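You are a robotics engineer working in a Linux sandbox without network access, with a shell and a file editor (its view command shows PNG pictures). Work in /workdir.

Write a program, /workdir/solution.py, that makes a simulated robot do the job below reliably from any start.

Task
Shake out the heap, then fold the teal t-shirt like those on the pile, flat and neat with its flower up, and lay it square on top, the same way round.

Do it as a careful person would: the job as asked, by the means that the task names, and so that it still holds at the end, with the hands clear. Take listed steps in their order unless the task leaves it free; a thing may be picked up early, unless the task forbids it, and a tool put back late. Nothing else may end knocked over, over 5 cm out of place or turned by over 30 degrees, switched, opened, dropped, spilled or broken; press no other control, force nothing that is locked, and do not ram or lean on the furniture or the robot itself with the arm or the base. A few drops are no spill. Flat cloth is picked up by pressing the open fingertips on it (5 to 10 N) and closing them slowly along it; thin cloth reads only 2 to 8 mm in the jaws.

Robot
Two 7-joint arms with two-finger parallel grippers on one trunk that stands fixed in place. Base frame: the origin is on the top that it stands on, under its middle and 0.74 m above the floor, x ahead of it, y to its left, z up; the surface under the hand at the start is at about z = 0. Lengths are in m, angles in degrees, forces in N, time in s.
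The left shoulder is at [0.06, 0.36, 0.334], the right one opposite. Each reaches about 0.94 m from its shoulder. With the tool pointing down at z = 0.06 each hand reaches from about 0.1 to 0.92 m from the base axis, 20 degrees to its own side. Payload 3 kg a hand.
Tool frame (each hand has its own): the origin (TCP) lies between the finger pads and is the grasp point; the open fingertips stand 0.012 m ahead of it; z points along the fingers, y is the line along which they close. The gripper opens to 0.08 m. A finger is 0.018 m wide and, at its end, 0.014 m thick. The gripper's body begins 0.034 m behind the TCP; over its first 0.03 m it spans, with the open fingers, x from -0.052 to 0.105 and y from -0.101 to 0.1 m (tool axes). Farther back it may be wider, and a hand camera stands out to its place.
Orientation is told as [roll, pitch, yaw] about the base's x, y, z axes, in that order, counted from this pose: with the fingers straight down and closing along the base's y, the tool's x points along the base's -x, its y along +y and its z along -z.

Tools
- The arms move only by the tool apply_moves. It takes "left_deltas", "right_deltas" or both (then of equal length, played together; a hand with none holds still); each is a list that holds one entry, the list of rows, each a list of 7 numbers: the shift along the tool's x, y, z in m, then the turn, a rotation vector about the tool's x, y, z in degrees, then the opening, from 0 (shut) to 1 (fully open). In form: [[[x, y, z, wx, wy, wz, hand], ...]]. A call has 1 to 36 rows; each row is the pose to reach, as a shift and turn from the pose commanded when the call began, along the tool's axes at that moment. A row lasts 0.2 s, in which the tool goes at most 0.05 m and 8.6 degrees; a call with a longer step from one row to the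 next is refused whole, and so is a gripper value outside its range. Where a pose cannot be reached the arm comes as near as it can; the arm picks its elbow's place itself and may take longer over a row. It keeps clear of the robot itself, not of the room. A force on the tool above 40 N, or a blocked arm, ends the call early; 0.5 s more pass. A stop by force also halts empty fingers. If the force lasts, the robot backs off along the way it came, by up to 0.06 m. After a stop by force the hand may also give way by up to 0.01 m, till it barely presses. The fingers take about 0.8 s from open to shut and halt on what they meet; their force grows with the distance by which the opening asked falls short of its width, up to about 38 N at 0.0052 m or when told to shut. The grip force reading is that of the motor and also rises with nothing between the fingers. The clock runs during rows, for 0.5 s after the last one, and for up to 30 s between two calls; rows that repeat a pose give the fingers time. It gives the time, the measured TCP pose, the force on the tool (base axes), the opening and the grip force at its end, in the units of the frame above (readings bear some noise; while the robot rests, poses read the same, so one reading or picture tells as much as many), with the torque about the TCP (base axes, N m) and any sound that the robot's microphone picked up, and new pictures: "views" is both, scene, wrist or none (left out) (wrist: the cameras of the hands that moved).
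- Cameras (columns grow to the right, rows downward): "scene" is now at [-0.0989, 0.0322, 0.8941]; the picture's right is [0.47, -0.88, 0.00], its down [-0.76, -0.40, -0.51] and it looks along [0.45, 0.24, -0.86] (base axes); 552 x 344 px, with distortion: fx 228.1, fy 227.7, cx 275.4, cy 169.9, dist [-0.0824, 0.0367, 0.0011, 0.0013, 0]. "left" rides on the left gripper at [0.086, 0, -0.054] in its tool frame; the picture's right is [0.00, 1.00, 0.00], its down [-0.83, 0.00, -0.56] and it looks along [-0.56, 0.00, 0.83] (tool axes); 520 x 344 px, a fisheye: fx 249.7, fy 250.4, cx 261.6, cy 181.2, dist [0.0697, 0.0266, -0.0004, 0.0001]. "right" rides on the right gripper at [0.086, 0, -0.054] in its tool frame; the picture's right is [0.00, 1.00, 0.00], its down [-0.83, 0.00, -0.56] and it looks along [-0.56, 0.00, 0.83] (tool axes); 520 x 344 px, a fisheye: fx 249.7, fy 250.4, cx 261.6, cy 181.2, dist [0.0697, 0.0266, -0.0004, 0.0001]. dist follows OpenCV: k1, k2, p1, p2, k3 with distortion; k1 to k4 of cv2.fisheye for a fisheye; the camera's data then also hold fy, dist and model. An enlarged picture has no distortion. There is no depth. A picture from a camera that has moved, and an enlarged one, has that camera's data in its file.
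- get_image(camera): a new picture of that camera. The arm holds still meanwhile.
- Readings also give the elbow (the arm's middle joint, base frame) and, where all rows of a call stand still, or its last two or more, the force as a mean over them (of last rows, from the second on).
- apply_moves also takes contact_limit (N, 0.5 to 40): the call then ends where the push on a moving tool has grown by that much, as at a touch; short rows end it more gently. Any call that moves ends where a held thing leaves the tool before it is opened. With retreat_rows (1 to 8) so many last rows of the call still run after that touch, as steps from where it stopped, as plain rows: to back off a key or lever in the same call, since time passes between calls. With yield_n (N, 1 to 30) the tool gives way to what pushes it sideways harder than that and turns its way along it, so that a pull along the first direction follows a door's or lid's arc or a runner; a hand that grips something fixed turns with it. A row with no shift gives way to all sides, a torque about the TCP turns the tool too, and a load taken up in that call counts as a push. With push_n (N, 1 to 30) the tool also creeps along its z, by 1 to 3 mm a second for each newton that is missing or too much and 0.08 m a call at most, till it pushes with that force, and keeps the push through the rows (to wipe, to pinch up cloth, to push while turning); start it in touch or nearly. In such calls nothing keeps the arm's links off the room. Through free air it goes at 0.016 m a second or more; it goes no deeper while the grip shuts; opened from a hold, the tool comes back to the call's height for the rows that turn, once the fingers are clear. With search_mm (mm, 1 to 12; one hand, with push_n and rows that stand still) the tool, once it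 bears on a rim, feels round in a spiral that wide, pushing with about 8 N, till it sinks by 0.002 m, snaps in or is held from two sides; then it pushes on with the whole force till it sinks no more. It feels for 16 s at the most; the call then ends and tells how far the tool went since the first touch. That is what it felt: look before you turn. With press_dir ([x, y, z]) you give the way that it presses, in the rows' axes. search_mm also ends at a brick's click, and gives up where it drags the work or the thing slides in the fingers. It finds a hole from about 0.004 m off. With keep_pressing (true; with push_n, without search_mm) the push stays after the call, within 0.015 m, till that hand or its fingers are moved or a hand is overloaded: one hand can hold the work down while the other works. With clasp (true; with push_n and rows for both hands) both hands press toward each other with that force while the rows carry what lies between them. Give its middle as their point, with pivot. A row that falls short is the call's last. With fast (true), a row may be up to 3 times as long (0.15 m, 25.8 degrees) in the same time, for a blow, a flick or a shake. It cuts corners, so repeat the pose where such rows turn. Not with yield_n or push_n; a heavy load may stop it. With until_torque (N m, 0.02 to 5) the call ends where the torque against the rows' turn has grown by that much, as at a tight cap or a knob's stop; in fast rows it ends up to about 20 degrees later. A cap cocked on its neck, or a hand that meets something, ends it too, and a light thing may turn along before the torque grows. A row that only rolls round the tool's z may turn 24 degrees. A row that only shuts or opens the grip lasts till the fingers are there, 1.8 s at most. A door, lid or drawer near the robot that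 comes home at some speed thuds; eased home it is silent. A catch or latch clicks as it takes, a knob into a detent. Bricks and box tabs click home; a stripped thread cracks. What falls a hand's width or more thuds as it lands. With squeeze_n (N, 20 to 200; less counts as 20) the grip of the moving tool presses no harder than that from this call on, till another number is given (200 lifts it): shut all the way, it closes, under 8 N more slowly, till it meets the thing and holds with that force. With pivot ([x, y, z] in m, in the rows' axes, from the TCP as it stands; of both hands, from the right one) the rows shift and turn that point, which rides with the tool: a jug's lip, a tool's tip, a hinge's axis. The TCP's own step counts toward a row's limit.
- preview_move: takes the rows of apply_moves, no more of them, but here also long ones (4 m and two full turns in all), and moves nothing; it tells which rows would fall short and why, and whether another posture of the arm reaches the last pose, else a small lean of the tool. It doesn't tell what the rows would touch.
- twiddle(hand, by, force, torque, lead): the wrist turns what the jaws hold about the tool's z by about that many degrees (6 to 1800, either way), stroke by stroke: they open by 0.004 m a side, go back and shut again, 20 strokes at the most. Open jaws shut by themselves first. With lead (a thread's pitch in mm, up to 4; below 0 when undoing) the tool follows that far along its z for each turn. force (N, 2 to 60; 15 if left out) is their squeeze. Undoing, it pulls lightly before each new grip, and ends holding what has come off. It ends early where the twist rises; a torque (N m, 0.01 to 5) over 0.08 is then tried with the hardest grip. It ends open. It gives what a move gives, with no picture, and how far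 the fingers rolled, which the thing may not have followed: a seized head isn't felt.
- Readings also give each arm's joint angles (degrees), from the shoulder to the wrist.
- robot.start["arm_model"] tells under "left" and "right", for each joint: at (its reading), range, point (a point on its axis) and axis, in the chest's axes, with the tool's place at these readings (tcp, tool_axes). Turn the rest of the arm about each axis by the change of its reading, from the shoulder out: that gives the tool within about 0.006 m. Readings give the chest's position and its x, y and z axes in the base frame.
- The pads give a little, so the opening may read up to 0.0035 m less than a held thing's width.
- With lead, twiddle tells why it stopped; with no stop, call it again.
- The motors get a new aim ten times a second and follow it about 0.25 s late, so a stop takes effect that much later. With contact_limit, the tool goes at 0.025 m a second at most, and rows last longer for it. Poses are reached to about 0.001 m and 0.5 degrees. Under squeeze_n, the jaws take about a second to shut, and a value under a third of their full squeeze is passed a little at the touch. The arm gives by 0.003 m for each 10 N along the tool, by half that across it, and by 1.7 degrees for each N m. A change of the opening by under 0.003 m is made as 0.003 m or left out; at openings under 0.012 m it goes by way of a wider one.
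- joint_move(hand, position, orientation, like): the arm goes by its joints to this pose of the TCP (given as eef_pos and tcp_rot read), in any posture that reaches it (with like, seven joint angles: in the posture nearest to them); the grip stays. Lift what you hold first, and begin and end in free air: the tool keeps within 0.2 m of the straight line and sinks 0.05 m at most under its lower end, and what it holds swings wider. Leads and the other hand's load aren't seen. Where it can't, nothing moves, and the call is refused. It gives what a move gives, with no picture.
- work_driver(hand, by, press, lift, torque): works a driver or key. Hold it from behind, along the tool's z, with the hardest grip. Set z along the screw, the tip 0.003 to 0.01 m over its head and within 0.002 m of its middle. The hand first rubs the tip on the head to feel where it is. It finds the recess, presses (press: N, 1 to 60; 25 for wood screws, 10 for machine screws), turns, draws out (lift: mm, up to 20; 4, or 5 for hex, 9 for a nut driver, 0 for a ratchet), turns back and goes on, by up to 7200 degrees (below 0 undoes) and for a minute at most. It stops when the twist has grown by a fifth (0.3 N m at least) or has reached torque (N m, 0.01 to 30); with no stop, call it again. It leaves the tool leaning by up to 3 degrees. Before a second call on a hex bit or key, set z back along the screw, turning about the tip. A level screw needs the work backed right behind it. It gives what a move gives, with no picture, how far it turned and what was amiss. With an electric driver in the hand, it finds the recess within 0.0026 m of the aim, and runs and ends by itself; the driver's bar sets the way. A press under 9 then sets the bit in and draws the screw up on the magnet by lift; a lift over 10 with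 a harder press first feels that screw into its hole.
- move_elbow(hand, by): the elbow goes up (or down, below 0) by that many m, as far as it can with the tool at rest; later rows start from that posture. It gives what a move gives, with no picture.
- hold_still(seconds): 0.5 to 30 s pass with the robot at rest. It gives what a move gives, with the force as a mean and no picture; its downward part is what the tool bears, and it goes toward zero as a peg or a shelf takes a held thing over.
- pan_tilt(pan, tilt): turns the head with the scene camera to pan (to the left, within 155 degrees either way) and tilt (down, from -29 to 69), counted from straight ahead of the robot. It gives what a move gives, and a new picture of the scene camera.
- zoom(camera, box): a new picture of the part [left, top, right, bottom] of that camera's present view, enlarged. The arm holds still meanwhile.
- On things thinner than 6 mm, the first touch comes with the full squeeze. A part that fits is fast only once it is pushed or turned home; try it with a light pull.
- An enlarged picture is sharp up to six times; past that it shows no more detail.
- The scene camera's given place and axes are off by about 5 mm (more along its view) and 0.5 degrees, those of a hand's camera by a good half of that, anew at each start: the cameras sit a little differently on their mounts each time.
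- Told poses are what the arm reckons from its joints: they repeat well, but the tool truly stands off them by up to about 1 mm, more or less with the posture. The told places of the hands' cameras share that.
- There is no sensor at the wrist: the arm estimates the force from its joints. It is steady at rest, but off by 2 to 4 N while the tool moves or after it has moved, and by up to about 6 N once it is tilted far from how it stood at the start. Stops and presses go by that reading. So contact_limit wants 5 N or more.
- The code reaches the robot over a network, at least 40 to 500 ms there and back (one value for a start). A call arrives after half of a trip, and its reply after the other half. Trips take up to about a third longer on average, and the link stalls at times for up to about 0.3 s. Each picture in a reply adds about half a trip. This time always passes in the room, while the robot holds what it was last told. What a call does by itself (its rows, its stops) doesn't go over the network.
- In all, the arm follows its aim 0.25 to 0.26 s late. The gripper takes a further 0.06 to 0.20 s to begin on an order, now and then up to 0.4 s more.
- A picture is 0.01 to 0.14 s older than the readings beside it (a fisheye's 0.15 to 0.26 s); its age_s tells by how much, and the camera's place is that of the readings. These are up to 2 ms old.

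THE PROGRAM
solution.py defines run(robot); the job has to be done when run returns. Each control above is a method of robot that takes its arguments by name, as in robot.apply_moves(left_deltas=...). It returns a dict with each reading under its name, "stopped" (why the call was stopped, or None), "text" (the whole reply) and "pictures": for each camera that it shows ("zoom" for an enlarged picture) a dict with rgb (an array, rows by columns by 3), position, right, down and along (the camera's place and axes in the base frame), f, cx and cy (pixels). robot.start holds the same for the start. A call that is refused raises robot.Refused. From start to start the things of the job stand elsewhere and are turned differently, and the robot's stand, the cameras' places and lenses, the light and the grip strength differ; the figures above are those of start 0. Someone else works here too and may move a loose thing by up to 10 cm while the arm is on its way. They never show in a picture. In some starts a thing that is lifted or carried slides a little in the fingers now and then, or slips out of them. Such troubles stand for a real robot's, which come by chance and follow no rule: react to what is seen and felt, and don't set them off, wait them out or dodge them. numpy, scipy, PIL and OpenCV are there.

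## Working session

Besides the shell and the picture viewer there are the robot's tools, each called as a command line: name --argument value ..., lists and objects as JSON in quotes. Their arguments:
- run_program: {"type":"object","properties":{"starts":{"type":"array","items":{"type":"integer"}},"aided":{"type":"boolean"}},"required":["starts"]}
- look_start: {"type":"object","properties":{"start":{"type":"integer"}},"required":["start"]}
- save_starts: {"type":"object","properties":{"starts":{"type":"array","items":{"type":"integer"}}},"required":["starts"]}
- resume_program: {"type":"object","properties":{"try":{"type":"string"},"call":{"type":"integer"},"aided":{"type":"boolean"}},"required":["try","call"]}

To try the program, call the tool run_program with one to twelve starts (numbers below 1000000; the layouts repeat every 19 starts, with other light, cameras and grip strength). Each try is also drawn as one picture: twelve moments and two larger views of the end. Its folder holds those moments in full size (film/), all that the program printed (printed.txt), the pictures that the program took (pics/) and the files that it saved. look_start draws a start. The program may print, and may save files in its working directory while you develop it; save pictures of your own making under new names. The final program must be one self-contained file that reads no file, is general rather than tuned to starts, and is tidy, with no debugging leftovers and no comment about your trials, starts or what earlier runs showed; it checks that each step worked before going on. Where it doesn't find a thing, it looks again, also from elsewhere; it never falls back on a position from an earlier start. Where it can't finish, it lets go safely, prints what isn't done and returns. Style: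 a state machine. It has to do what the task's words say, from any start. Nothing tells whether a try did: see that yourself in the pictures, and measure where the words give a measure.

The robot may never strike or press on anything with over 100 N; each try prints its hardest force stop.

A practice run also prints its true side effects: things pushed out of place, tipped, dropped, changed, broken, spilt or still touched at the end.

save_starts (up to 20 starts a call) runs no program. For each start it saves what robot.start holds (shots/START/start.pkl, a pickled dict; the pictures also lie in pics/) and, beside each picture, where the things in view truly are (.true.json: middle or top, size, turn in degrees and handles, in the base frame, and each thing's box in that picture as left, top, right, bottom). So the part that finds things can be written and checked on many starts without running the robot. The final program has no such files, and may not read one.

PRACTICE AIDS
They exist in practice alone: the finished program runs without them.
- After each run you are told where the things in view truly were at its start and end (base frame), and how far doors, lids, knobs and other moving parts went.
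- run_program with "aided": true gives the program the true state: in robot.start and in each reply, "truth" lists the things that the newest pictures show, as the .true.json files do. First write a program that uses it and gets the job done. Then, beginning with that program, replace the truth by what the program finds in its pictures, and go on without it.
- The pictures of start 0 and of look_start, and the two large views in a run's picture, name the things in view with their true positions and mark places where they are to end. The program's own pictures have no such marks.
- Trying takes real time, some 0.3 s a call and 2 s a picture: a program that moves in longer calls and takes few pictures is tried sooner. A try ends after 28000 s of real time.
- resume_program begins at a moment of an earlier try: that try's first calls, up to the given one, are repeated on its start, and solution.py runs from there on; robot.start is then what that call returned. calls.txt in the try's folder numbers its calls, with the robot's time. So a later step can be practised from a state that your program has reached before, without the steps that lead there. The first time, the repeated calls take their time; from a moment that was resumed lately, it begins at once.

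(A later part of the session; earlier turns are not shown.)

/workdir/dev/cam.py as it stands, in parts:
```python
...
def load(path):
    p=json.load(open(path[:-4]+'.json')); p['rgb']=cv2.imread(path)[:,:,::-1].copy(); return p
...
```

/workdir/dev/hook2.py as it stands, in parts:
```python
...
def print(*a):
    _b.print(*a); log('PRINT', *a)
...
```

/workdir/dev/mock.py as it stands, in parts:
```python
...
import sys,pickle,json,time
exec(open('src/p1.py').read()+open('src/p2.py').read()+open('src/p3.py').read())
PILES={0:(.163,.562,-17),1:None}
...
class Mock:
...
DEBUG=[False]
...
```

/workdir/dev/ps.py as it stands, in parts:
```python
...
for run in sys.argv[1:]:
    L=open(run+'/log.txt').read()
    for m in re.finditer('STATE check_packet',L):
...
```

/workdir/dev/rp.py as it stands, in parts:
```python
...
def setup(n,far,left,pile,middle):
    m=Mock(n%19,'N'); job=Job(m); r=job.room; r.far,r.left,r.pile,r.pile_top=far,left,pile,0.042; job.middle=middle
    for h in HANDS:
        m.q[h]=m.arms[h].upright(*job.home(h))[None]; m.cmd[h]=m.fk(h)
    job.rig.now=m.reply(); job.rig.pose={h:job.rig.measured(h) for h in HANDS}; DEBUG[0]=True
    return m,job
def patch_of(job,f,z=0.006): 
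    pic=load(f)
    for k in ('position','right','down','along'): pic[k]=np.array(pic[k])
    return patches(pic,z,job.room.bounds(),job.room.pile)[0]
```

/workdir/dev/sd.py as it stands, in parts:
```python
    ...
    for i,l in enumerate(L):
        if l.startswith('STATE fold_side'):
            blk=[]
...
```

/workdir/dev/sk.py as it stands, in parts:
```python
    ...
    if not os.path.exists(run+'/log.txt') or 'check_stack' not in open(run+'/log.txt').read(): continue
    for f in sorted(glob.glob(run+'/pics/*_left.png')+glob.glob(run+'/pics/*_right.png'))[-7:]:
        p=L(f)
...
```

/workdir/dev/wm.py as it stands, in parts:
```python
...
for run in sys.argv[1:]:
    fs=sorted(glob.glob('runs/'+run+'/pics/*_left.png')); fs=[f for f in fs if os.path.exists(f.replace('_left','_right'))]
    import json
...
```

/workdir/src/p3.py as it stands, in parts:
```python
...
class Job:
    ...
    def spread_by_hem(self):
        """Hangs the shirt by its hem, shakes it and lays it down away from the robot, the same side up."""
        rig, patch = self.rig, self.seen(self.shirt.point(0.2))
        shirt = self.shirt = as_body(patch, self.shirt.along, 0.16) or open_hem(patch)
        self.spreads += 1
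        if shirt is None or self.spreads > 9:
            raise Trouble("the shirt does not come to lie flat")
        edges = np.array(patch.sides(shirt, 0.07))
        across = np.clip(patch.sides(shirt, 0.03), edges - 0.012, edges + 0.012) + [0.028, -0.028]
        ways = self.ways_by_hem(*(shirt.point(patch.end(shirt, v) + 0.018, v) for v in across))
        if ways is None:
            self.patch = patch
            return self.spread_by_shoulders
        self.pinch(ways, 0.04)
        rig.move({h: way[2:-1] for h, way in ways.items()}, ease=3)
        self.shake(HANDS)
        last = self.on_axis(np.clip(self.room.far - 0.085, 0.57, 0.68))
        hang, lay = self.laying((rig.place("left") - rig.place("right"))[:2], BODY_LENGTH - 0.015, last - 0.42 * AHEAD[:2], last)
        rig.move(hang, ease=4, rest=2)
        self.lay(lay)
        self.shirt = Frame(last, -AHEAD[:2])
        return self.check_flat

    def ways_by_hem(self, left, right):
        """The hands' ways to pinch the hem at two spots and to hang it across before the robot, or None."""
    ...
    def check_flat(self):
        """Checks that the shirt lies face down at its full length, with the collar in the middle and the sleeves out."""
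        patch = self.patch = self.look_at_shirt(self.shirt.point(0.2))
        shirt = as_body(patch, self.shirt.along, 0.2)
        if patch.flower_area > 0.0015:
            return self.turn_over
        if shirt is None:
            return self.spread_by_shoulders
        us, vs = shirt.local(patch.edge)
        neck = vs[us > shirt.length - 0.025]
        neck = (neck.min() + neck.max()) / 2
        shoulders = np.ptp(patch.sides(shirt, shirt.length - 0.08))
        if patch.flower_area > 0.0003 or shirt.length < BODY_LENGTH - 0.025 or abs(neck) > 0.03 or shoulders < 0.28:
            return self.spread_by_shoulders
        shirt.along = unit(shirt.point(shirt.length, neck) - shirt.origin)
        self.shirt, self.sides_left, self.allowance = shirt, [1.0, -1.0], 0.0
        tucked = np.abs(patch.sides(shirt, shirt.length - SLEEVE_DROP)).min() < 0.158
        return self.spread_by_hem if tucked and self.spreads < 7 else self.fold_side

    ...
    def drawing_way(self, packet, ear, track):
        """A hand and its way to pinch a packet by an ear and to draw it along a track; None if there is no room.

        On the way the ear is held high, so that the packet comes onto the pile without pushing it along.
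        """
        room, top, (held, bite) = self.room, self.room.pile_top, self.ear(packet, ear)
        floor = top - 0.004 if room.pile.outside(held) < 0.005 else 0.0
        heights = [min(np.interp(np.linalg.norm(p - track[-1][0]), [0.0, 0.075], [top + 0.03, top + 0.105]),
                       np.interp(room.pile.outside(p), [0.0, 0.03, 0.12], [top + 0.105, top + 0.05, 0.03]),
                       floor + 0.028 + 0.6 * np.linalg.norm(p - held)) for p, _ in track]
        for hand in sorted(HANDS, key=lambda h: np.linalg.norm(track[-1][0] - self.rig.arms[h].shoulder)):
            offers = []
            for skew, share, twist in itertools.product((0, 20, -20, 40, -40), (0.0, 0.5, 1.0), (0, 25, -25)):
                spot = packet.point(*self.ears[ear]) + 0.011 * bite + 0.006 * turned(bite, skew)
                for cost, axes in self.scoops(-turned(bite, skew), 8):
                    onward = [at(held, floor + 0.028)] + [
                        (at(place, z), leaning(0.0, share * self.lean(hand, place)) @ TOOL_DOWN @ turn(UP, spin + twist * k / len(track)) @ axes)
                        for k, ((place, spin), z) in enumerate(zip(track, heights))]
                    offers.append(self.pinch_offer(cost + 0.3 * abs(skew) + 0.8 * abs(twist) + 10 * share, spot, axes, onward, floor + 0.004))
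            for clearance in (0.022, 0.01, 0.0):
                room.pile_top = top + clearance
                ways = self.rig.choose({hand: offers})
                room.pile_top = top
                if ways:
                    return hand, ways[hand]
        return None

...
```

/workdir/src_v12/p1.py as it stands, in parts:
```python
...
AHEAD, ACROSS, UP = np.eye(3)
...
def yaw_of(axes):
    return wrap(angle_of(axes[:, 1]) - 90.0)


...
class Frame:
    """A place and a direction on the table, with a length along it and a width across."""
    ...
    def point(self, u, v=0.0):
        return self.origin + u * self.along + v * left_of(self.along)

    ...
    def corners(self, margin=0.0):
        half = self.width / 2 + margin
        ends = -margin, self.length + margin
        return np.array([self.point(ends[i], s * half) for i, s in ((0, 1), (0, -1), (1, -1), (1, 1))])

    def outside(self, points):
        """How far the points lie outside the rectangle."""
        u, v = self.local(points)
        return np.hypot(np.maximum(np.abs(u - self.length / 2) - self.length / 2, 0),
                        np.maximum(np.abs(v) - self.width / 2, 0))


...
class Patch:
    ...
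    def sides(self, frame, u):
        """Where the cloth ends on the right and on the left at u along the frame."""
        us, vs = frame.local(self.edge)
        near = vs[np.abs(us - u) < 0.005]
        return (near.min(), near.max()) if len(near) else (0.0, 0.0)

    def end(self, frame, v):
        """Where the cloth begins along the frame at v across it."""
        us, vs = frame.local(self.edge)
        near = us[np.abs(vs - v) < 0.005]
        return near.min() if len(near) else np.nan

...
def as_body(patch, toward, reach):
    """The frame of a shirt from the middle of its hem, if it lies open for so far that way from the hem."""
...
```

View /workdir/pics/m.png

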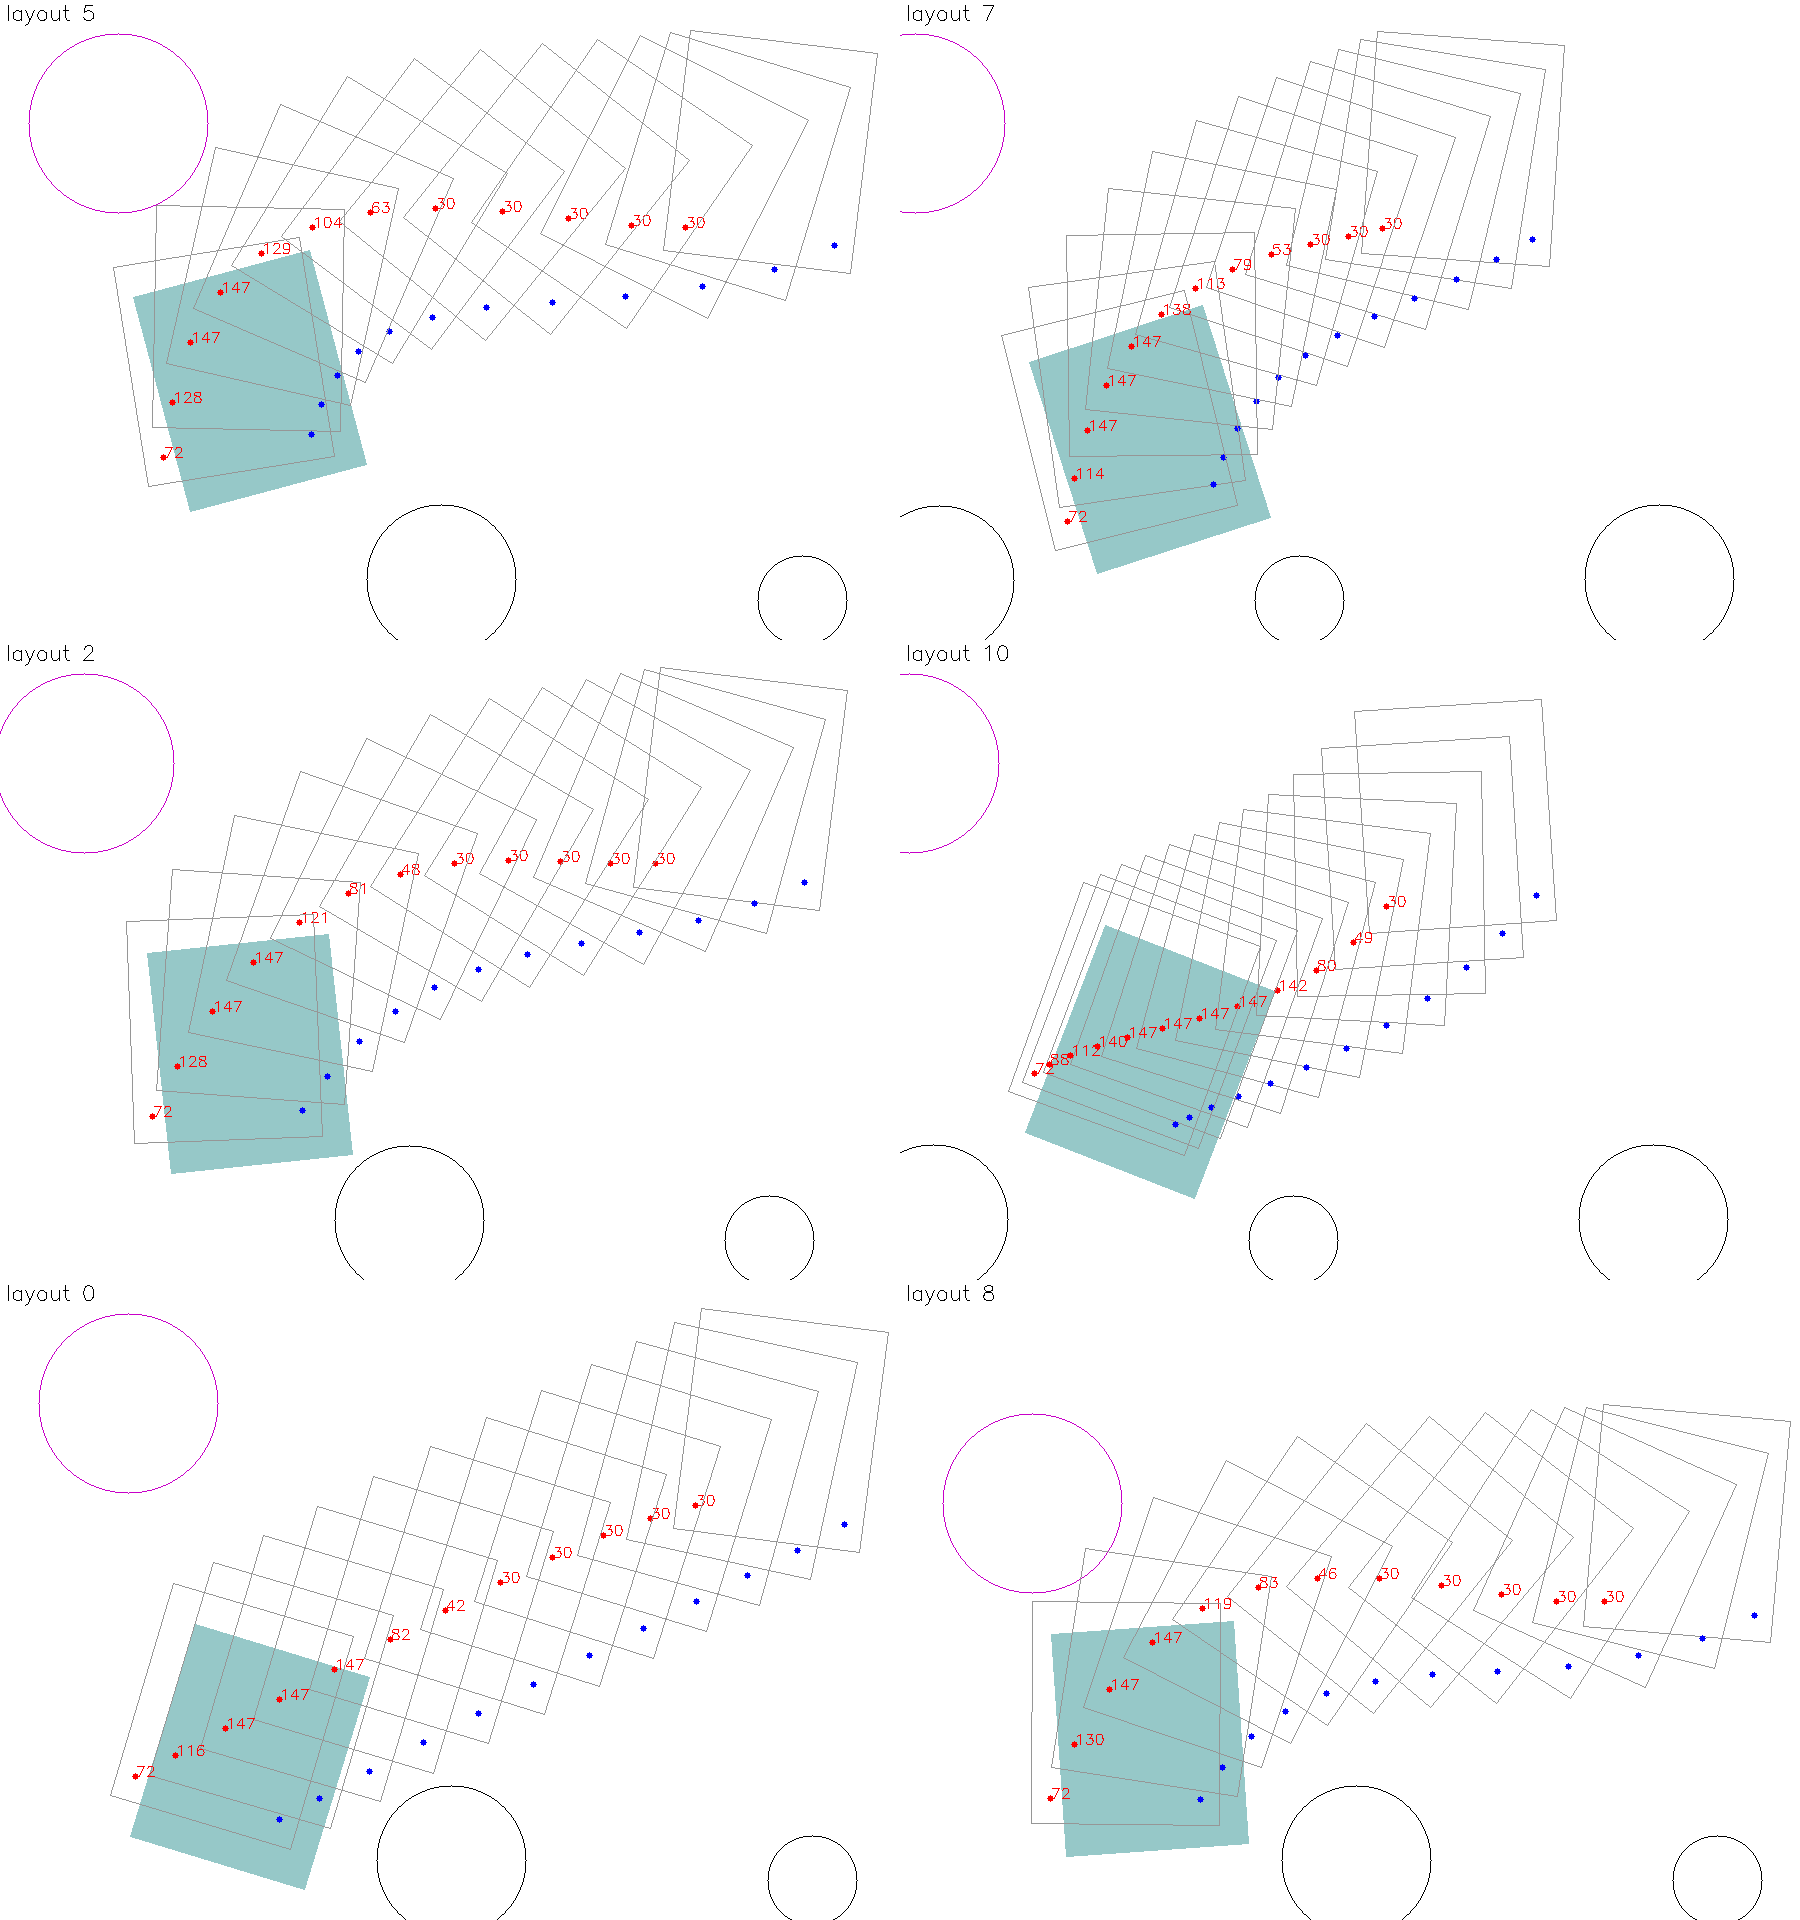

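```bash
cd /workdir && python3 - <<'EOF'
p='src/p3.py'; s=open(p).read()
s=s.replace("np.interp(room.pile.outside(p), [0.0, 0.03, 0.12], [top + 0.105, top + 0.05, 0.03])","np.interp(room.pile.outside(p), [0.0, 0.035, 0.14], [top + 0.105, top + 0.08, 0.03])")
open(p,'w').write(s)
EOF
python3 dev/build.py; cat dev/mock.py dev/rp.py; cat dev/hook2.py
```

```text
"""Offline dry run: kinematic robot, painted pictures, scripted cloth."""
import sys,pickle,json,time
exec(open('src/p1.py').read()+open('src/p2.py').read()+open('src/p3.py').read())
PILES={0:(.163,.562,-17),1:None}
def dens(P,n=12):
    P=np.array(P,float); return np.vstack([np.linspace(a,b,n,endpoint=False) for a,b in zip(P,np.roll(P,-1,0))])
def shirt_poly(tuck):
    t=[(0.27,0.18),(0.36,0.18)] if tuck else [(0.27,0.205),(0.33,0.24)]
    h=[(0,0.157),(0.26,0.157)]+t+[(0.39,0.135),(0.44,0.055),(0.425,0)]
    return h+[(u,-v) for u,v in h[-2::-1]]
class Refused(Exception): pass
class Mock:
    Refused=Refused
    def __init__(s,n,case):
        s.start=pickle.load(open(f'shots/{n}/start.pkl','rb')); s.case=case
        s.arms={h:Arm(s.start,h) for h in HANDS}; s.q={h:np.array([s.start[h+'_joint angles']]) for h in HANDS}
        s.w={h:0.08 for h in HANDS}; s.t=0; s.head=s.start['head pan, tilt']
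        T=json.load(open(f'shots/{n}/pics/000_scene.true.json'))['things']; c=np.array(T[0]['centre'][:2])
        s.far=0.645 if c[0]<0.15 else 0.745; s.left=0.545 if c[1]<0 else 0.845
        import glob
        p=[t for m in (n,n+19) for f in glob.glob(f'shots/{m}/pics/*.true.json') for t in json.load(open(f))['things'] if 'yaw' in t]
        if p: p=max(p,key=lambda t:t['centre'][2]); pc,pa=np.array(p['centre'][:2]),p['yaw']+90
        else:
            b=[as_folded(x) for x in patches(s.start['pictures']['scene'],0.04,Room(s.far,s.left).bounds())]; b=[x for x in b if x][0]; pc,pa=b.point(b.length/2),angle_of(b.along)
        s.pile=Frame(pc-0.106*heading(pa),heading(pa),0.212,0.178)
        s.cloth=[c+0.085*heading(a) for a in range(0,360,30)]; s.cmd={h:s.fk(h) for h in HANDS}
        s.flower=None; s.worst={}; s.state=''; s.room=Room(s.far,s.left,s.pile,0.042); s.calls=0
    def fk(s,h):
        a=s.arms[h]; T,S=a.links(s.q[h]); return T[0,7]@a.tcp+S[0,7],T[0,7]@a.tool
    def reply(s,cams=()):
        s.calls+=1
        r={'t':s.t,'stopped':None,'text':'','pictures':{c:s.paint(c) for c in cams}}
        for h in HANDS:
            p,R=s.fk(h); r[h+'_eef_pos']=p; r[h+'_tcp_rot']=Rotation.from_matrix(R@TOOL_DOWN).as_euler('xyz',degrees=True)
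            r[h+'_gripper_width']=s.w[h]; r[h+'_contact_force']=[0,0,0]; r[h+'_joint angles']=s.q[h][0]
        return r
    def paint(s,cam):
        if cam in HANDS:
            pic=dict(s.start['pictures'][cam]); p,R=s.fk(cam)
            pic.update(position=p+R@HAND_CAMERA,right=R[:,1],down=R@[-.829,0,-.559],along=R@[-.559,0,.829])
        else:
            pic=dict(s.start['pictures']['scene']); pan,tilt=s.head; R=turn(UP,pan)@turn(ACROSS,tilt)
            pic.update(right=-R[:,1],down=-R[:,2],along=R[:,0])
        H,W=pic['rgb'].shape[:2]; im=np.full((H,W,3),(120,115,110),np.uint8)
        d=rays(pic,np.mgrid[:W,:H].reshape(2,-1).T); g=pic['position']-d*(pic['position'][2]/np.minimum(d[:,2:],-1e-6))
        im[((g[:,0]<s.far)&(g[:,0]>-.1)&(g[:,1]<s.left)&(g[:,1]>s.left-1.24)).reshape(W,H).T]=(160,125,85)
        def poly(P,z,c):
            P=np.insert(dens(P),2,z,axis=1)
            if ((P-pic['position'])@pic['along']).min()>0.03: cv2.fillPoly(im,[np.rint(project(pic,P)*8).astype(np.int32)],c,shift=3)
        def flower(c,z):
            for k in range(5): poly([c+0.025*heading(72*k)+0.011*heading(a) for a in range(0,360,30)],z,(230,230,220))
        if cam in HANDS or s.left<0.6:
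            poly(s.pile.corners(),0.042,(40,130,140)); flower(s.pile.point(0.075),0.042)
        if s.cloth is not None: poly(s.cloth,0.006,(40,130,140))
        if s.flower is not None: flower(s.flower,0.01)
        pic['rgb']=im; return pic
    def note(s):
        b={h:s.arms[h].balls(s.q[h])[0] for h in HANDS}
        v=dict(arms=gap(b['left'],RADIUS,b['right'],RADIUS),wall=min(min(s.room.to_far_wall(x),s.room.to_left_wall(x)) for x in b.values()),gnd=min(s.room.to_ground(x) for x in b.values()),q6=min(q[0,5] for q in s.q.values()),own=min(gap(x[WRIST],RADIUS[WRIST],x[TRUNK],RADIUS[TRUNK]) for x in b.values()))
        w=s.worst.setdefault(s.state,{})
        for k in v: w[k]=min(w.get(k,9),v[k])
    def apply_moves(s,views=None,fast=False,push_n=None,**k):
        hs=[h for h in HANDS if h+'_deltas' in k]; n=len(k[hs[0]+'_deltas'][0]); assert n<=36
        base=dict(s.cmd)
        for i in range(n):
            for h in hs:
                row=k[h+'_deltas'][0][i]; assert 0<=row[6]<=1
                p=base[h][0]+base[h][1]@row[:3]; R=base[h][1]@Rotation.from_rotvec(row[3:6],degrees=True).as_matrix()
                f=3 if fast else 1
                if np.linalg.norm(p-s.cmd[h][0])>0.05*f or np.degrees(Rotation.from_matrix(R.T@s.cmd[h][1]).magnitude())>8.6*f: raise Refused('step')
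                s.cmd[h]=p,R
                s.q[h],m=s.arms[h].solve(s.q[h],(p-(0.008*UP if push_n else 0))[None],R[None],8); s.w[h]=max(0.003,row[6]*JAW)
                w=s.worst.setdefault(s.state,{}); w['miss']=min(w.get('miss',0),-m[0])
            s.note(); s.t+=0.2
        if push_n:
            for h in hs: s.cmd[h]=s.fk(h)
        s.t+=0.7
        if views and s.state=='fold_side': return dict(s.reply(),pictures={h:dict(s.paint(h),rgb=np.zeros((344,520,3),np.uint8)) for h in hs})
        if views and s.state=='fold_half': s.cloth=[p-[0.11,0] for p in s.cloth]
        return s.reply(hs if views else ())
    def get_image(s,camera): return s.reply([camera])
    def pan_tilt(s,pan,tilt): s.head=pan,tilt; return s.reply(['scene'])
    def zoom(s,camera,box): return {'pictures':{'zoom':s.paint('scene')}}
    def move_elbow(s,hand,by):
        s.q[hand]=s.arms[hand].upright(*s.fk(hand))[None]; s.t+=2; return s.reply()
    def joint_move(s,hand,position,orientation,like):
        s.swings=getattr(s,'swings',0)+1
        for q in np.linspace(s.q[hand][0],like,20): s.q[hand]=q[None]; s.note()
        s.cmd[hand]=s.fk(hand); s.t+=2; return s.reply()
_choose=Rig.choose
DEBUG=[False]
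def why(rig,offers):
    res=rig.rehearse({h:[w for _,w in o] for h,o in offers.items()})
    for h in offers:
        balls,room,strain=res[h]; print('   why unreachable',int(np.isinf(strain).sum())); room=np.where(np.isinf(strain),-9+room,room)
        i=int(np.argmax(room)); b=balls[i]
        terms=dict(wall=np.minimum(rig.room.to_far_wall(b)-.015,rig.room.to_left_wall(b)-.025),own=gap(b[:,WRIST],RADIUS[WRIST],b[:,TRUNK],RADIUS[TRUNK])-.02,mast=gap(b[:,WRIST],RADIUS[WRIST],MAST[:,:3],MAST[:,3])-.01,gnd=3*rig.room.to_ground(b))
        w=offers[h][i][1]
        print('   why',h,'ok',int((room>=0).sum()),'/',len(room),'best',round(room[i],3),'cost',offers[h][i][0],{k:(round(float(v.min()),3),int(v.argmin())) for k,v in terms.items()},'of',len(b),np.round(w[1 if len(w)>1 else 0][0],3))
    g=[(gap(res['left'][0][i],RADIUS,res['right'][0][j],RADIUS),i,j) for i in (np.where((res['left'][1]>=0)&np.isfinite(res['left'][2]))[0] if 'left' in offers else [0])[:120] for j in (np.where((res['right'][1]>=0)&np.isfinite(res['right'][2]))[0] if 'right' in offers else [0])[:120]]
    if g: x=max(g,key=lambda x:x[0].min()); k=int(x[0].argmin()); a,b=res['left'][0][x[1],k],res['right'][0][x[2],k]; d=cdist(a,b)-RADIUS[:,None]-RADIUS; print('   why arms',np.round(x[0],3).tolist(),np.unravel_index(d.argmin(),d.shape),a[-6].round(2),b[-6].round(2))
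def choose(self,offers,*a):
    r=_choose(self,offers,*a)
    if r is None and DEBUG[0] and not a: why(self,offers)
    return r
Rig.choose=choose
_safe=Rig.safe
def safe(self,ways):
    r=_safe(self,ways)
    if not r and DEBUG[0]: why(self,{h:[(0,w)] for h,w in ways.items()}); print({h:self.joints(h).round() for h in HANDS},{h:yaw_of(self.axes(h)) for h in HANDS})
    return r
Rig.safe=safe
def dry(n,case,verbose=False):
    DEBUG[0]=verbose; m=Mock(n,case); job=Job(m); G=globals(); job.check_stack=lambda:None
    G['hanging_outline']=lambda pic,grip: np.rint(project(pic,np.array([grip,grip-(0.47 if job.passes else 0.3)*UP,grip-0.1*ACROSS]))).astype(int)
    G['lowest_tip']=lambda sc,a,b,grip: grip+[-0.03,0.03*(-1)**n,-(0.43 if job.passes else 0.24)]
    orig=job.let_go
    m.hem=np.array([-1.,0]); Patch.seam=lambda p,f: 0.05*(f.along@m.hem>0.9); m.up=case=='F'
    def let_go(hands,*a,**k):
        L,R=[job.rig.place(h)[:2] for h in HANDS]; st=m.state; c=(L+R)/2; m.flower=None
        if st=='spread_by_corners':
            j=1 if n%2 else -1; m.cloth=[c+[x,j*y] for x,y in ((-.01,.26),(.05,.2),(.18,.05),(.25,-.07),(.27,-.14),(.15,-.15),(.03,-.2),(-.01,-.26))]
        elif st=='spread_by_sleeves':
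            m.cloth=[c+p for p in ((-.01,.235),(.05,.2),(.06,.157),(.33,.157),(.33,-.157),(.06,-.157),(.05,-.2),(-.01,-.235))]
            m.hem=np.array([-1.,0])
            if case in 'STUV' and not hasattr(m,'did'):
                m.did=1
                m.hem=heading((90,-90,70,-110)['STUV'.index(case)]+10*(n%3-1)); f=Frame(c+[0.18,0]-0.2*m.hem,m.hem); m.cloth=[f.point(*p) for p in shirt_poly(1)]
        elif st=='spread_by_hem':
            d=np.array([-1.,0]); m.hem=d; m.f=Frame(c-0.025*d,d); m.P=np.array(shirt_poly(n%2)); m.cloth=[m.f.point(*p) for p in m.P]
            if case=='R' and not hasattr(m,'did'): m.did=1; m.f=Frame(c-0.025*d,d); m.cloth=[m.f.point(min(p[0],0.37),p[1]*0.94) for p in m.P]
            if m.up: m.flower=m.f.point(0.29)
        elif st in ('turn_over','spread_by_shoulders'):
            d=np.array([-1.,0]) if st!='turn_over' else np.array([0,1.])*np.sign((R-L)[0]); m.hem=d; m.up=False
            kk=0.33 if st!='turn_over' else 0.28
            f=Frame(c-kk*d,d); m.cloth=[f.point(min(p[0],kk+0.02),p[1]) for p in shirt_poly(1)]
        elif st=='fold_side':
            sd=job.sides_left[0]; m.P[:,1]=sd*np.minimum(sd*m.P[:,1],job.crease(m.P[:,0])); m.cloth=[m.f.point(*p) for p in m.P]
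        elif st=='fold_half':
            m.cloth=[c+p for p in ((-.175,.09),(.03,.092),(.045,.05),(.045,-.05),(.03,-.092),(-.175,-.09))]; m.flower=c+[-0.095,0]
        elif st=='tow': m.cloth=None
        if verbose or st=='tow': print('   release',st,[(h,np.round(job.rig.place(h),3).tolist(),round(yaw_of(job.rig.axes(h))),round(math.degrees(math.acos(min(1,-job.rig.axes(h)[2,2]))))) for h in hands])
        orig(hands,*a,**k)
    job.let_go=let_go
    state=job.survey; out=[]
    while state:
        m.state=state.__name__; t=time.time(); t0=m.t
        try: state=state()
        except Trouble as e:
            import traceback
            print(n,case,'TROUBLE in',m.state,e,[f.name+':%d'%f.lineno for f in traceback.extract_tb(e.__traceback__)][1:]); return job,m
        if verbose: print(m.state,'cpu %.1f sim %.0f'%(time.time()-t,m.t-t0),{k:round(float(v),3) for k,v in m.worst.get(m.state,{}).items()})
    print(n,case,'turned'*('turn_over' in m.worst),job.spreads,getattr(m,'swings',0),'ok t=%.0f calls=%d middle=%.2f top=%.3f'%(m.t,m.calls,job.middle,job.room.pile_top),{k:(round(float(min(w[k] for w in m.worst.values())),3),min(m.worst,key=lambda s:m.worst[s][k])) for k in ('arms','wall','q6','gnd','own')})
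    return job,m
if __name__=='__main__':
    ns=[int(a) for a in sys.argv[2:]]
    for n in ns:
        for case in sys.argv[1].replace('v',''): dry(n,case,'v' in sys.argv[1])
"""replay a planning step with a real picture"""
exec(open('dev/mock.py').read().split("if __name__")[0])
sys.path.insert(0,'dev'); from cam import load
def setup(n,far,left,pile,middle):
    m=Mock(n%19,'N'); job=Job(m); r=job.room; r.far,r.left,r.pile,r.pile_top=far,left,pile,0.042; job.middle=middle
    for h in HANDS:
        m.q[h]=m.arms[h].upright(*job.home(h))[None]; m.cmd[h]=m.fk(h)
    job.rig.now=m.reply(); job.rig.pose={h:job.rig.measured(h) for h in HANDS}; DEBUG[0]=True
    return m,job
def patch_of(job,f,z=0.006): 
    pic=load(f)
    for k in ('position','right','down','along'): pic[k]=np.array(pic[k])
    return patches(pic,z,job.room.bounds(),job.room.pile)[0]


import time as _time, json as _json, builtins as _b
_T0 = _time.time()
_call = Rig.call
_LOG = open('log.txt', 'w')
_N = [0]
def _r(x):
    if isinstance(x, (np.ndarray, np.floating, float)): return np.round(x, 3).tolist()
    if isinstance(x, Frame): return 'Frame(%s %.0fdeg %.3fx%.3f)' % (np.round(x.origin, 3).tolist(), angle_of(x.along), x.length, x.width)
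    if isinstance(x, dict): return {k: _r(v) for k, v in x.items()}
    if isinstance(x, (list, tuple)): return [_r(v) for v in x]
    return x
def log(*a):
    _b.print(*[_r(x) for x in a], file=_LOG, flush=True)
def print(*a):
    _b.print(*a); log('PRINT', *a)
def _traced(self, tool, **o):
    r = _call(self, tool, **o)
    _N[0] += 1
    if 'left_eef_pos' in r and tool not in ('get_image', 'pan_tilt'):
        f = lambda v: ' '.join('%.3f' % x for x in v)
        g = lambda v: ' '.join('%.0f' % x for x in v)
        notes = [l[:420] for l in r['text'].split('\n') if any(w in l for w in ('leant', 'stopped', 'short', 'sound', 'thud', 'could not', 'near as', 'reach', 'slower', 'longer'))]
        n = len((o.get('left_deltas') or o.get('right_deltas') or [[]])[0])
        log('#%d %s n=%d t=%.1f w=%.0f' % (_N[0], tool[:5], n, r['t'], _time.time() - _T0),
              *['| %s %s F %s w %.4f q %s' % (h[0], f(r[h + '_eef_pos']), ' '.join('%.1f' % x for x in r[h + '_contact_force']), r[h + '_gripper_width'], g(r[h + '_joint angles'])) for h in HANDS if h + '_deltas' in o or o.get('hand') == h], *(['!!'] + notes if notes else []))
    t = [t for t in r.get('truth') or [] if t['name'] == 'teal t-shirt']
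    if t and r.get('pictures'):
        log('#%d TRUE' % _N[0], _json.dumps({k: v for k, v in t[0].items() if k not in ('name', 'box', 'boxes', 'centre')}, separators=(',', ':')))
    return r
Rig.call = _traced
def _state(name):
    f = getattr(Job, name)
    def g(self):
        log('STATE', name, 'after call', _N[0], 'wall %.0f' % (_time.time() - _T0))
        return f(self)
    g.__name__ = name
    setattr(Job, name, g)
for _n in _STATES: _state(_n)
def _logged(name, show=lambda a, r: r):
    f = globals()[name]
    def g(*a, **k):
        r = f(*a, **k); log('  ', name, show(a, r)); return r
    globals()[name] = g
_logged('table_edges'); _logged('flower_height'); _logged('lowest_tip')
_af = as_folded
def as_folded(p):
    r = _af(p)
    if p.pic.get('model') == 'fisheye': log('   as_folded', r, p.flower(), p.flower_area * 1e4, p.area)
    return r
_logged('open_hem', lambda a, r: (r, r and a[0].seam(r)))
_ab = as_body
def as_body(patch, toward, reach):
    r = _ab(patch, toward, reach)
    if reach > 0.17: log('   as_body', r, 'flower', patch.flower_area * 1e4, 'area', patch.area)
    return r
```

```bash
cd /workdir && cat > dev/rh.py <<'EOF'
"""replay spread_by_hem from flat shirts"""
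exec(open('dev/rp.py').read())
cases=[(105,'109',[-1,0]),(114,'114',[-1,0]),(111,'108',[0,-1]),(103,'082',[-1,0]),(110,'094',[-1,0]),(102,'125',[-1,0]),(108,'134',[-1,0]),(101,'124',[-1,0])]
for n,k,d in cases[int(sys.argv[1])::2]:
    m0=Mock(n%19,'N'); pile=Frame(m0.pile.point(-0.005),m0.pile.along,0.222,0.182)
    m,job=setup(n,m0.far,m0.left,pile,min(0,pile.corners()[:,1].min()-.215)); DEBUG[0]=False
    job.patch=patch_of(job,f'runs/045_start{n}/pics/{k}_right.png'); job.shirt=Frame(job.patch.centre,np.array(d,float))
    sh=as_body(job.patch,job.shirt.along,0.16)
    o=job.pinch
    def pinch(ways,*a,**k):
        print('  pinch',{h:(w[1][0].round(3).tolist(),round(yaw_of(w[1][1]))) for h,w in ways.items()}); o(ways,*a,**k)
    job.pinch=pinch; m.state='x'
    try: print(n,np.round(job.patch.sides(sh,sh.length-0.105),3),job.spread_by_hem().__name__,{k:round(float(v),3) for k,v in m.worst['x'].items()})
    except Trouble as e: print(n,'TROUBLE',e)
EOF
(OMP_NUM_THREADS=1 python3 dev/rh.py 0 > /tmp/a.txt 2>&1 & OMP_NUM_THREADS=1 python3 dev/rh.py 1 > /tmp/b.txt 2>&1; wait); cat /tmp/a.txt /tmp/b.txt
```

```text
Traceback (most recent call last):
  File "/workdir/dev/rh.py", line 13, in <module>
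    try: print(n,np.round(job.patch.sides(sh,sh.length-0.105),3),job.spread_by_hem().__name__,{k:round(float(v),3) for k,v in m.worst['x'].items()})
                                                                                                                              ~~~~~~~^^^^^
KeyError: 'x'
Traceback (most recent call last):
  File "/workdir/dev/rh.py", line 13, in <module>
    try: print(n,np.round(job.patch.sides(sh,sh.length-0.105),3),job.spread_by_hem().__name__,{k:round(float(v),3) for k,v in m.worst['x'].items()})
                                                                                                                              ~~~~~~~^^^^^
KeyError: 'x'
```

```bash
cd /workdir && sed -i "s/m.worst\['x'\].items()/m.worst.get('x',{}).items()/; s/DEBUG\[0\]=False/DEBUG[0]=True/" dev/rh.py && (OMP_NUM_THREADS=1 python3 dev/rh.py 0 > /tmp/a.txt 2>&1 & OMP_NUM_THREADS=1 python3 dev/rh.py 1 > /tmp/b.txt 2>&1; wait); cat /tmp/a.txt /tmp/b.txt | cut -c1-300
```

```text
   why unreachable 17
   why left ok 3 / 63 best 0.016 cost 10.0 {'wall': (0.016, 10), 'own': (0.195, 0), 'mast': (0.267, 22), 'gnd': (0.052, 12)} of 27 [ 0.653 -0.063  0.014]
   why unreachable 2
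   why right ok 0 / 63 best -0.0 cost 10.0 {'wall': (-0.0, 10), 'own': (0.194, 16), 'mast': (0.352, 22), 'gnd': (0.052, 12)} of 27 [ 0.669 -0.304  0.014]
105 [-0.236  0.167] spread_by_shoulders {}
  pinch {'left': ([0.313, -0.084, 0.015], 78), 'right': ([0.547, -0.072, 0.014], 93)}
111 [-0.152  0.155] check_flat {'miss': -0.002, 'arms': 0.02, 'wall': 0.021, 'gnd': 0.015, 'q6': 6.067, 'own': 0.12}
   why unreachable 0
   why left ok 0 / 63 best -0.007 cost 10.0 {'wall': (-0.007, 8), 'own': (0.153, 14), 'mast': (0.198, 20), 'gnd': (0.052, 10)} of 25 [0.577 0.104 0.014]
   why unreachable 0
   why right ok 0 / 63 best -0.003 cost 10.0 {'wall': (-0.003, 8), 'own': (0.138, 14), 'mast': (0.197, 20), 'gnd': (0.051, 10)} of 25 [ 0.573 -0.129  0.014]
110 [-0.187  0.196] spread_by_shoulders {}
   why unreachable 6
   why left ok 1 / 63 best 0.003 cost 10.0 {'wall': (0.003, 9), 'own': (0.189, 0), 'mast': (0.277, 21), 'gnd': (0.052, 11)} of 26 [0.668 0.12  0.014]
   why unreachable 7
   why right ok 1 / 63 best 0.001 cost 10.0 {'wall': (0.001, 9), 'own': (0.189, 0), 'mast': (0.277, 21), 'gnd': (0.052, 11)} of 26 [ 0.669 -0.11   0.014]
   why arms [0.451, 0.408, 0.366, 0.326, 0.279, 0.227, 0.174, 0.122, 0.07, 0.017, 0.017, 0.017, 0.017, 0.017, 0.017, 0.017, 0.017, 0.017, 0.017, 0.017, 0.017, 0.017, 0.017, 0.017, 0.017, 0.017] (np.int64(20), np.int64(20)) [0.55 0.21 0.27] [ 0.56 -0.2   0.27]
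108 [-0.185  0.195] spread_by_shoulders {}
   why unreachable 7
   why left ok 0 / 63 best -0.003 cost 10.0 {'wall': (-0.003, 9), 'own': (0.188, 0), 'mast': (0.277, 21), 'gnd': (0.052, 11)} of 26 [0.674 0.109 0.014]
   why unreachable 6
   why right ok 0 / 63 best -0.004 cost 10.0 {'wall': (-0.004, 9), 'own': (0.189, 0), 'mast': (0.277, 21), 'gnd': (0.052, 11)} of 26 [ 0.674 -0.12   0.014]
114 [-0.187  0.17 ] spread_by_shoulders {}
   why unreachable 0
   why left ok 0 / 63 best -0.01 cost 10.0 {'wall': (-0.01, 8), 'own': (0.145, 14), 'mast': (0.2, 20), 'gnd': (0.051, 10)} of 25 [0.581 0.126 0.014]
   why unreachable 0
   why right ok 0 / 63 best -0.008 cost 10.0 {'wall': (-0.008, 8), 'own': (0.151, 14), 'mast': (0.196, 20), 'gnd': (0.051, 10)} of 25 [ 0.579 -0.105  0.014]
103 [-0.185  0.198] spread_by_shoulders {}
  pinch {'left': ([0.661, -0.069, 0.014], -15), 'right': ([0.661, -0.302, 0.014], -15)}
102 [-0.199  0.17 ] check_flat {'miss': -0.001, 'arms': 0.021, 'wall': 0.016, 'gnd': 0.017, 'q6': 2.778, 'own': 0.134}
  pinch {'left': ([0.649, -0.013, 0.014], 0), 'right': ([0.65, -0.26, 0.014], -15)}
101 [-0.201  0.21 ] check_flat {'miss': -0.001, 'arms': 0.028, 'wall': 0.013, 'gnd': 0.015, 'q6': 5.463, 'own': 0.127}
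```

```bash
cd /workdir && python3 - <<'EOF'
p='src/p3.py'; s=open(p).read()
s=s.replace("""        ways = self.ways_by_hem(*(shirt.point(patch.end(shirt, v) + 0.018, v) for v in across))
""","""        hem = [shirt.point(patch.end(shirt, v), v) for v in across]
        ways = self.ways_by_hem(*(p + np.clip(p[0] - self.room.far + 0.09, 0.018, 0.045) * shirt.along for p in hem))
""")
s=s.replace("SLEEVE_DROP)).min() < 0.158","SLEEVE_DROP)).min() < 0.163")
open(p,'w').write(s)
EOF
(OMP_NUM_THREADS=1 python3 dev/rh.py 0 > /tmp/a.txt 2>&1 & OMP_NUM_THREADS=1 python3 dev/rh.py 1 > /tmp/b.txt 2>&1; wait); cat /tmp/a.txt /tmp/b.txt | cut -c1-300
cat > dev/rf.py <<'EOF'
"""replay check_flat on the flat pictures of runs"""
exec(open('dev/rp.py').read())
import glob,re
for d in sys.argv[1:]:
    n=int(d.split('start')[1]); L=open(d+'/log.txt').read()
    if 'STATE fold_side' not in L: continue
    m0=Mock(n%19,'N'); pile=Frame(m0.pile.point(-0.005),m0.pile.along,0.222,0.182)
    m,job=setup(n,m0.far,m0.left,pile,min(0,pile.corners()[:,1].min()-.215)); DEBUG[0]=False
    out=[]
    for f in sorted(glob.glob(d+'/pics/*_right.png')+glob.glob(d+'/pics/*_left.png')):
        p=json.load(open(f[:-4]+'.json'))
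        if p['along'][2]>-0.8 or p['position'][2]<0.48: continue
        try: P=patch_of(job,f)
        except IndexError: continue
        if P.area<0.118 or not P.whole: continue
        job.look_at_shirt=lambda *a,**k:P; job.shirt=Frame(P.centre,-AHEAD[:2]); job.spreads=3
        s=job.check_flat().__name__
        if s in('fold_side','spread_by_hem'): out.append((f[-13:-4],s,np.round(P.sides(job.shirt,job.shirt.length-0.105),3).tolist()))
    print(d[5:],out[-1:],[x for x in re.findall('PRINT (\w+: .*)',L) if 'packet' in x and 'stack' not in x])
EOF
python3 dev/rf.py runs/042_* runs/044_* runs/045_*
```

```text
  pinch {'left': ([0.653, -0.063, 0.014], 1), 'right': ([0.655, -0.305, 0.014], -14)}
105 [-0.236  0.167] check_flat {'miss': -0.002, 'arms': 0.023, 'wall': 0.019, 'gnd': 0.015, 'q6': 1.724, 'own': 0.119}
  pinch {'left': ([0.313, -0.084, 0.015], 78), 'right': ([0.547, -0.072, 0.014], 93)}
111 [-0.152  0.155] check_flat {'miss': -0.002, 'arms': 0.02, 'wall': 0.021, 'gnd': 0.015, 'q6': 6.067, 'own': 0.12}
  pinch {'left': ([0.555, 0.105, 0.014], 0), 'right': ([0.555, -0.128, 0.014], 0)}
110 [-0.187  0.196] check_flat {'miss': -0.001, 'arms': 0.021, 'wall': 0.029, 'gnd': 0.017, 'q6': 4.294, 'own': 0.125}
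  pinch {'left': ([0.655, 0.12, 0.014], 15), 'right': ([0.655, -0.11, 0.014], 15)}
108 [-0.185  0.195] check_flat {'miss': -0.001, 'arms': 0.019, 'wall': 0.024, 'gnd': 0.017, 'q6': -9.2, 'own': 0.167}
  pinch {'left': ([0.655, 0.108, 0.014], -15), 'right': ([0.655, -0.121, 0.014], 0)}
114 [-0.187  0.17 ] check_flat {'miss': -0.002, 'arms': 0.02, 'wall': 0.024, 'gnd': 0.017, 'q6': 0.558, 'own': 0.166}
  pinch {'left': ([0.555, 0.127, 0.014], 0), 'right': ([0.555, -0.104, 0.014], 0)}
103 [-0.185  0.198] check_flat {'miss': -0.001, 'arms': 0.019, 'wall': 0.029, 'gnd': 0.017, 'q6': 3.25, 'own': 0.123}
  pinch {'left': ([0.655, -0.069, 0.014], -15), 'right': ([0.655, -0.302, 0.014], -15)}
102 [-0.199  0.17 ] check_flat {'miss': -0.001, 'arms': 0.021, 'wall': 0.016, 'gnd': 0.017, 'q6': 2.284, 'own': 0.133}
  pinch {'left': ([0.649, -0.013, 0.014], 0), 'right': ([0.65, -0.26, 0.014], -15)}
101 [-0.201  0.21 ] check_flat {'miss': -0.001, 'arms': 0.028, 'wall': 0.013, 'gnd': 0.015, 'q6': 5.463, 'own': 0.127}
042_start66 [('183_right', 'fold_side', [-0.174, 0.176])] ['check_packet: the packet is not square']
042_start67 [('129_right', 'fold_side', [-0.231, 0.167])] ['check_packet: the packet is not square']
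042_start68 [('095_right', 'fold_side', [-0.198, 0.187])] []
042_start70 [('102_right', 'fold_side', [-0.184, 0.192])] []
042_start72 [('087_right', 'fold_side', [-0.176, 0.201])] []
042_start74 [('095_right', 'fold_side', [-0.167, 0.201])] []
042_start76 [('088_right', 'fold_side', [-0.203, 0.196])] []
042_start77 [('086_right', 'fold_side', [-0.212, 0.172])] ['check_packet: the packet is not square']
042_start81 [('090_right', 'fold_side', [-0.192, 0.186])] ['check_packet: the packet is not square']
044_start84 [('085_right', 'fold_side', [-0.191, 0.205])] []
044_start85 [('131_right', 'fold_side', [-0.213, 0.181])] ['check_packet: the top of the packet does not lie smooth and straight']
044_start86 [('111_right', 'fold_side', [-0.196, 0.169])] []
044_start87 [('094_right', 'fold_side', [-0.177, 0.193])] []
044_start90 [('214_right', 'fold_side', [-0.188, 0.206])] []
044_start91 [('094_right', 'fold_side', [-0.175, 0.209])] ['check_packet: the packet is not square']
044_start92 [('130_right', 'fold_side', [-0.19, 0.178])] ['check_packet: the top of the packet does not lie smooth and straight']
044_start93 [('087_right', 'fold_side', [-0.174, 0.196])] []
044_start94 [('087_right', 'fold_side', [-0.197, 0.178])] []
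044_start98 [('235_right', 'fold_side', [-0.175, 0.187])] []
045_start100 [('094_right', 'fold_side', [-0.192, 0.185])] []
045_start101 [('124_right', 'fold_side', [-0.201, 0.21])] []
045_start102 [('125_right', 'fold_side', [-0.199, 0.17])] []
045_start103 [('082_right', 'fold_side', [-0.173, 0.206])] []
045_start104 [('125_right', 'fold_side', [-0.18, 0.179])] ["check_packet: the packet is not of the pile's size"]
045_start105 [('109_right', 'spread_by_hem', [-0.241, 0.161])] ['check_packet: the packet is not square']
045_start108 [('134_right', 'fold_side', [-0.174, 0.202])] []
045_start110 [('094_right', 'fold_side', [-0.184, 0.198])] []
045_start114 [('114_right', 'spread_by_hem', [-0.207, 0.153])] ["check_packet: the packet is not of the pile's size"]
045_start116 [('135_right', 'fold_side', [-0.202, 0.206])] []/workdir/dev/rf.py:19: SyntaxWarning: invalid escape sequence '\w'
  print(d[5:],out[-1:],[x for x in re.findall('PRINT (\w+: .*)',L) if 'packet' in x and 'stack' not in x])
```

```bash
cd /workdir && for r in runs/045_* runs/044_*; do w=$(grep -o " w=[0-9]*" $r/log.txt | tail -1); t=$(grep -o " t=[0-9.]*" $r/log.txt | tail -1); echo "$r $w $t $(stat -c %y $r/log.txt | cut -c12-19) $(stat -c %y $(ls $r/pics/*.png | head -1) | cut -c12-19) $(stat -c %y $r/film.png | cut -c12-19)"; done
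```

```text
runs/045_start100  w=2255  t=343.2 10:17:47 00:00:00 00:00:00
runs/045_start101  w=3857  t=546.1 10:44:39 00:00:00 00:00:00
runs/045_start102  w=2574  t=403.7 10:22:49 00:00:00 00:00:00
runs/045_start103  w=2042  t=291.4 10:14:19 00:00:00 00:00:00
runs/045_start104  w=2347  t=351.8 10:18:52 00:00:00 00:00:00
runs/045_start105  w=2348  t=348.0 10:18:50 00:00:00 00:00:00
runs/045_start108  w=2944  t=436.4 10:29:30 00:00:00 00:00:00
runs/045_start110  w=2201  t=323.2 10:16:58 00:00:00 00:00:00
runs/045_start111  w=1584  t=215.8 10:06:04 00:00:00 00:00:00
runs/045_start114  w=2291  t=294.8 10:17:52 00:00:00 00:00:00
runs/045_start116  w=2495  t=393.8 10:21:31 00:00:00 00:00:00
runs/045_start118  w=1679  t=223.6 10:07:42 00:00:00 00:00:00
runs/044_start84  w=2028  t=233.5 08:53:34 00:00:00 00:00:00
runs/044_start85  w=2546  t=344.4 09:01:16 00:00:00 00:00:00
runs/044_start86  w=2791  t=534.4 09:05:03 00:00:00 00:00:00
runs/044_start87  w=2306  t=305.7 08:58:21 00:00:00 00:00:00
runs/044_start88  w=1719  t=185.1 08:48:18 00:00:00 00:00:00
runs/044_start90  w=3639  t=627.1 09:20:22 00:00:00 00:00:00
runs/044_start91  w=2348  t=300.4 08:59:06 00:00:00 00:00:00
runs/044_start92  w=2593  t=353.9 09:02:12 00:00:00 00:00:00
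runs/044_start93  w=2354  t=291.5 08:57:53 00:00:00 00:00:00
runs/044_start94  w=2468  t=328.3 08:59:55 00:00:00 00:00:00
runs/044_start96  w=1921  t=185.8 08:50:46 00:00:00 00:00:00
runs/044_start98  w=3503  t=576.6 09:18:15 00:00:00 00:00:00
```

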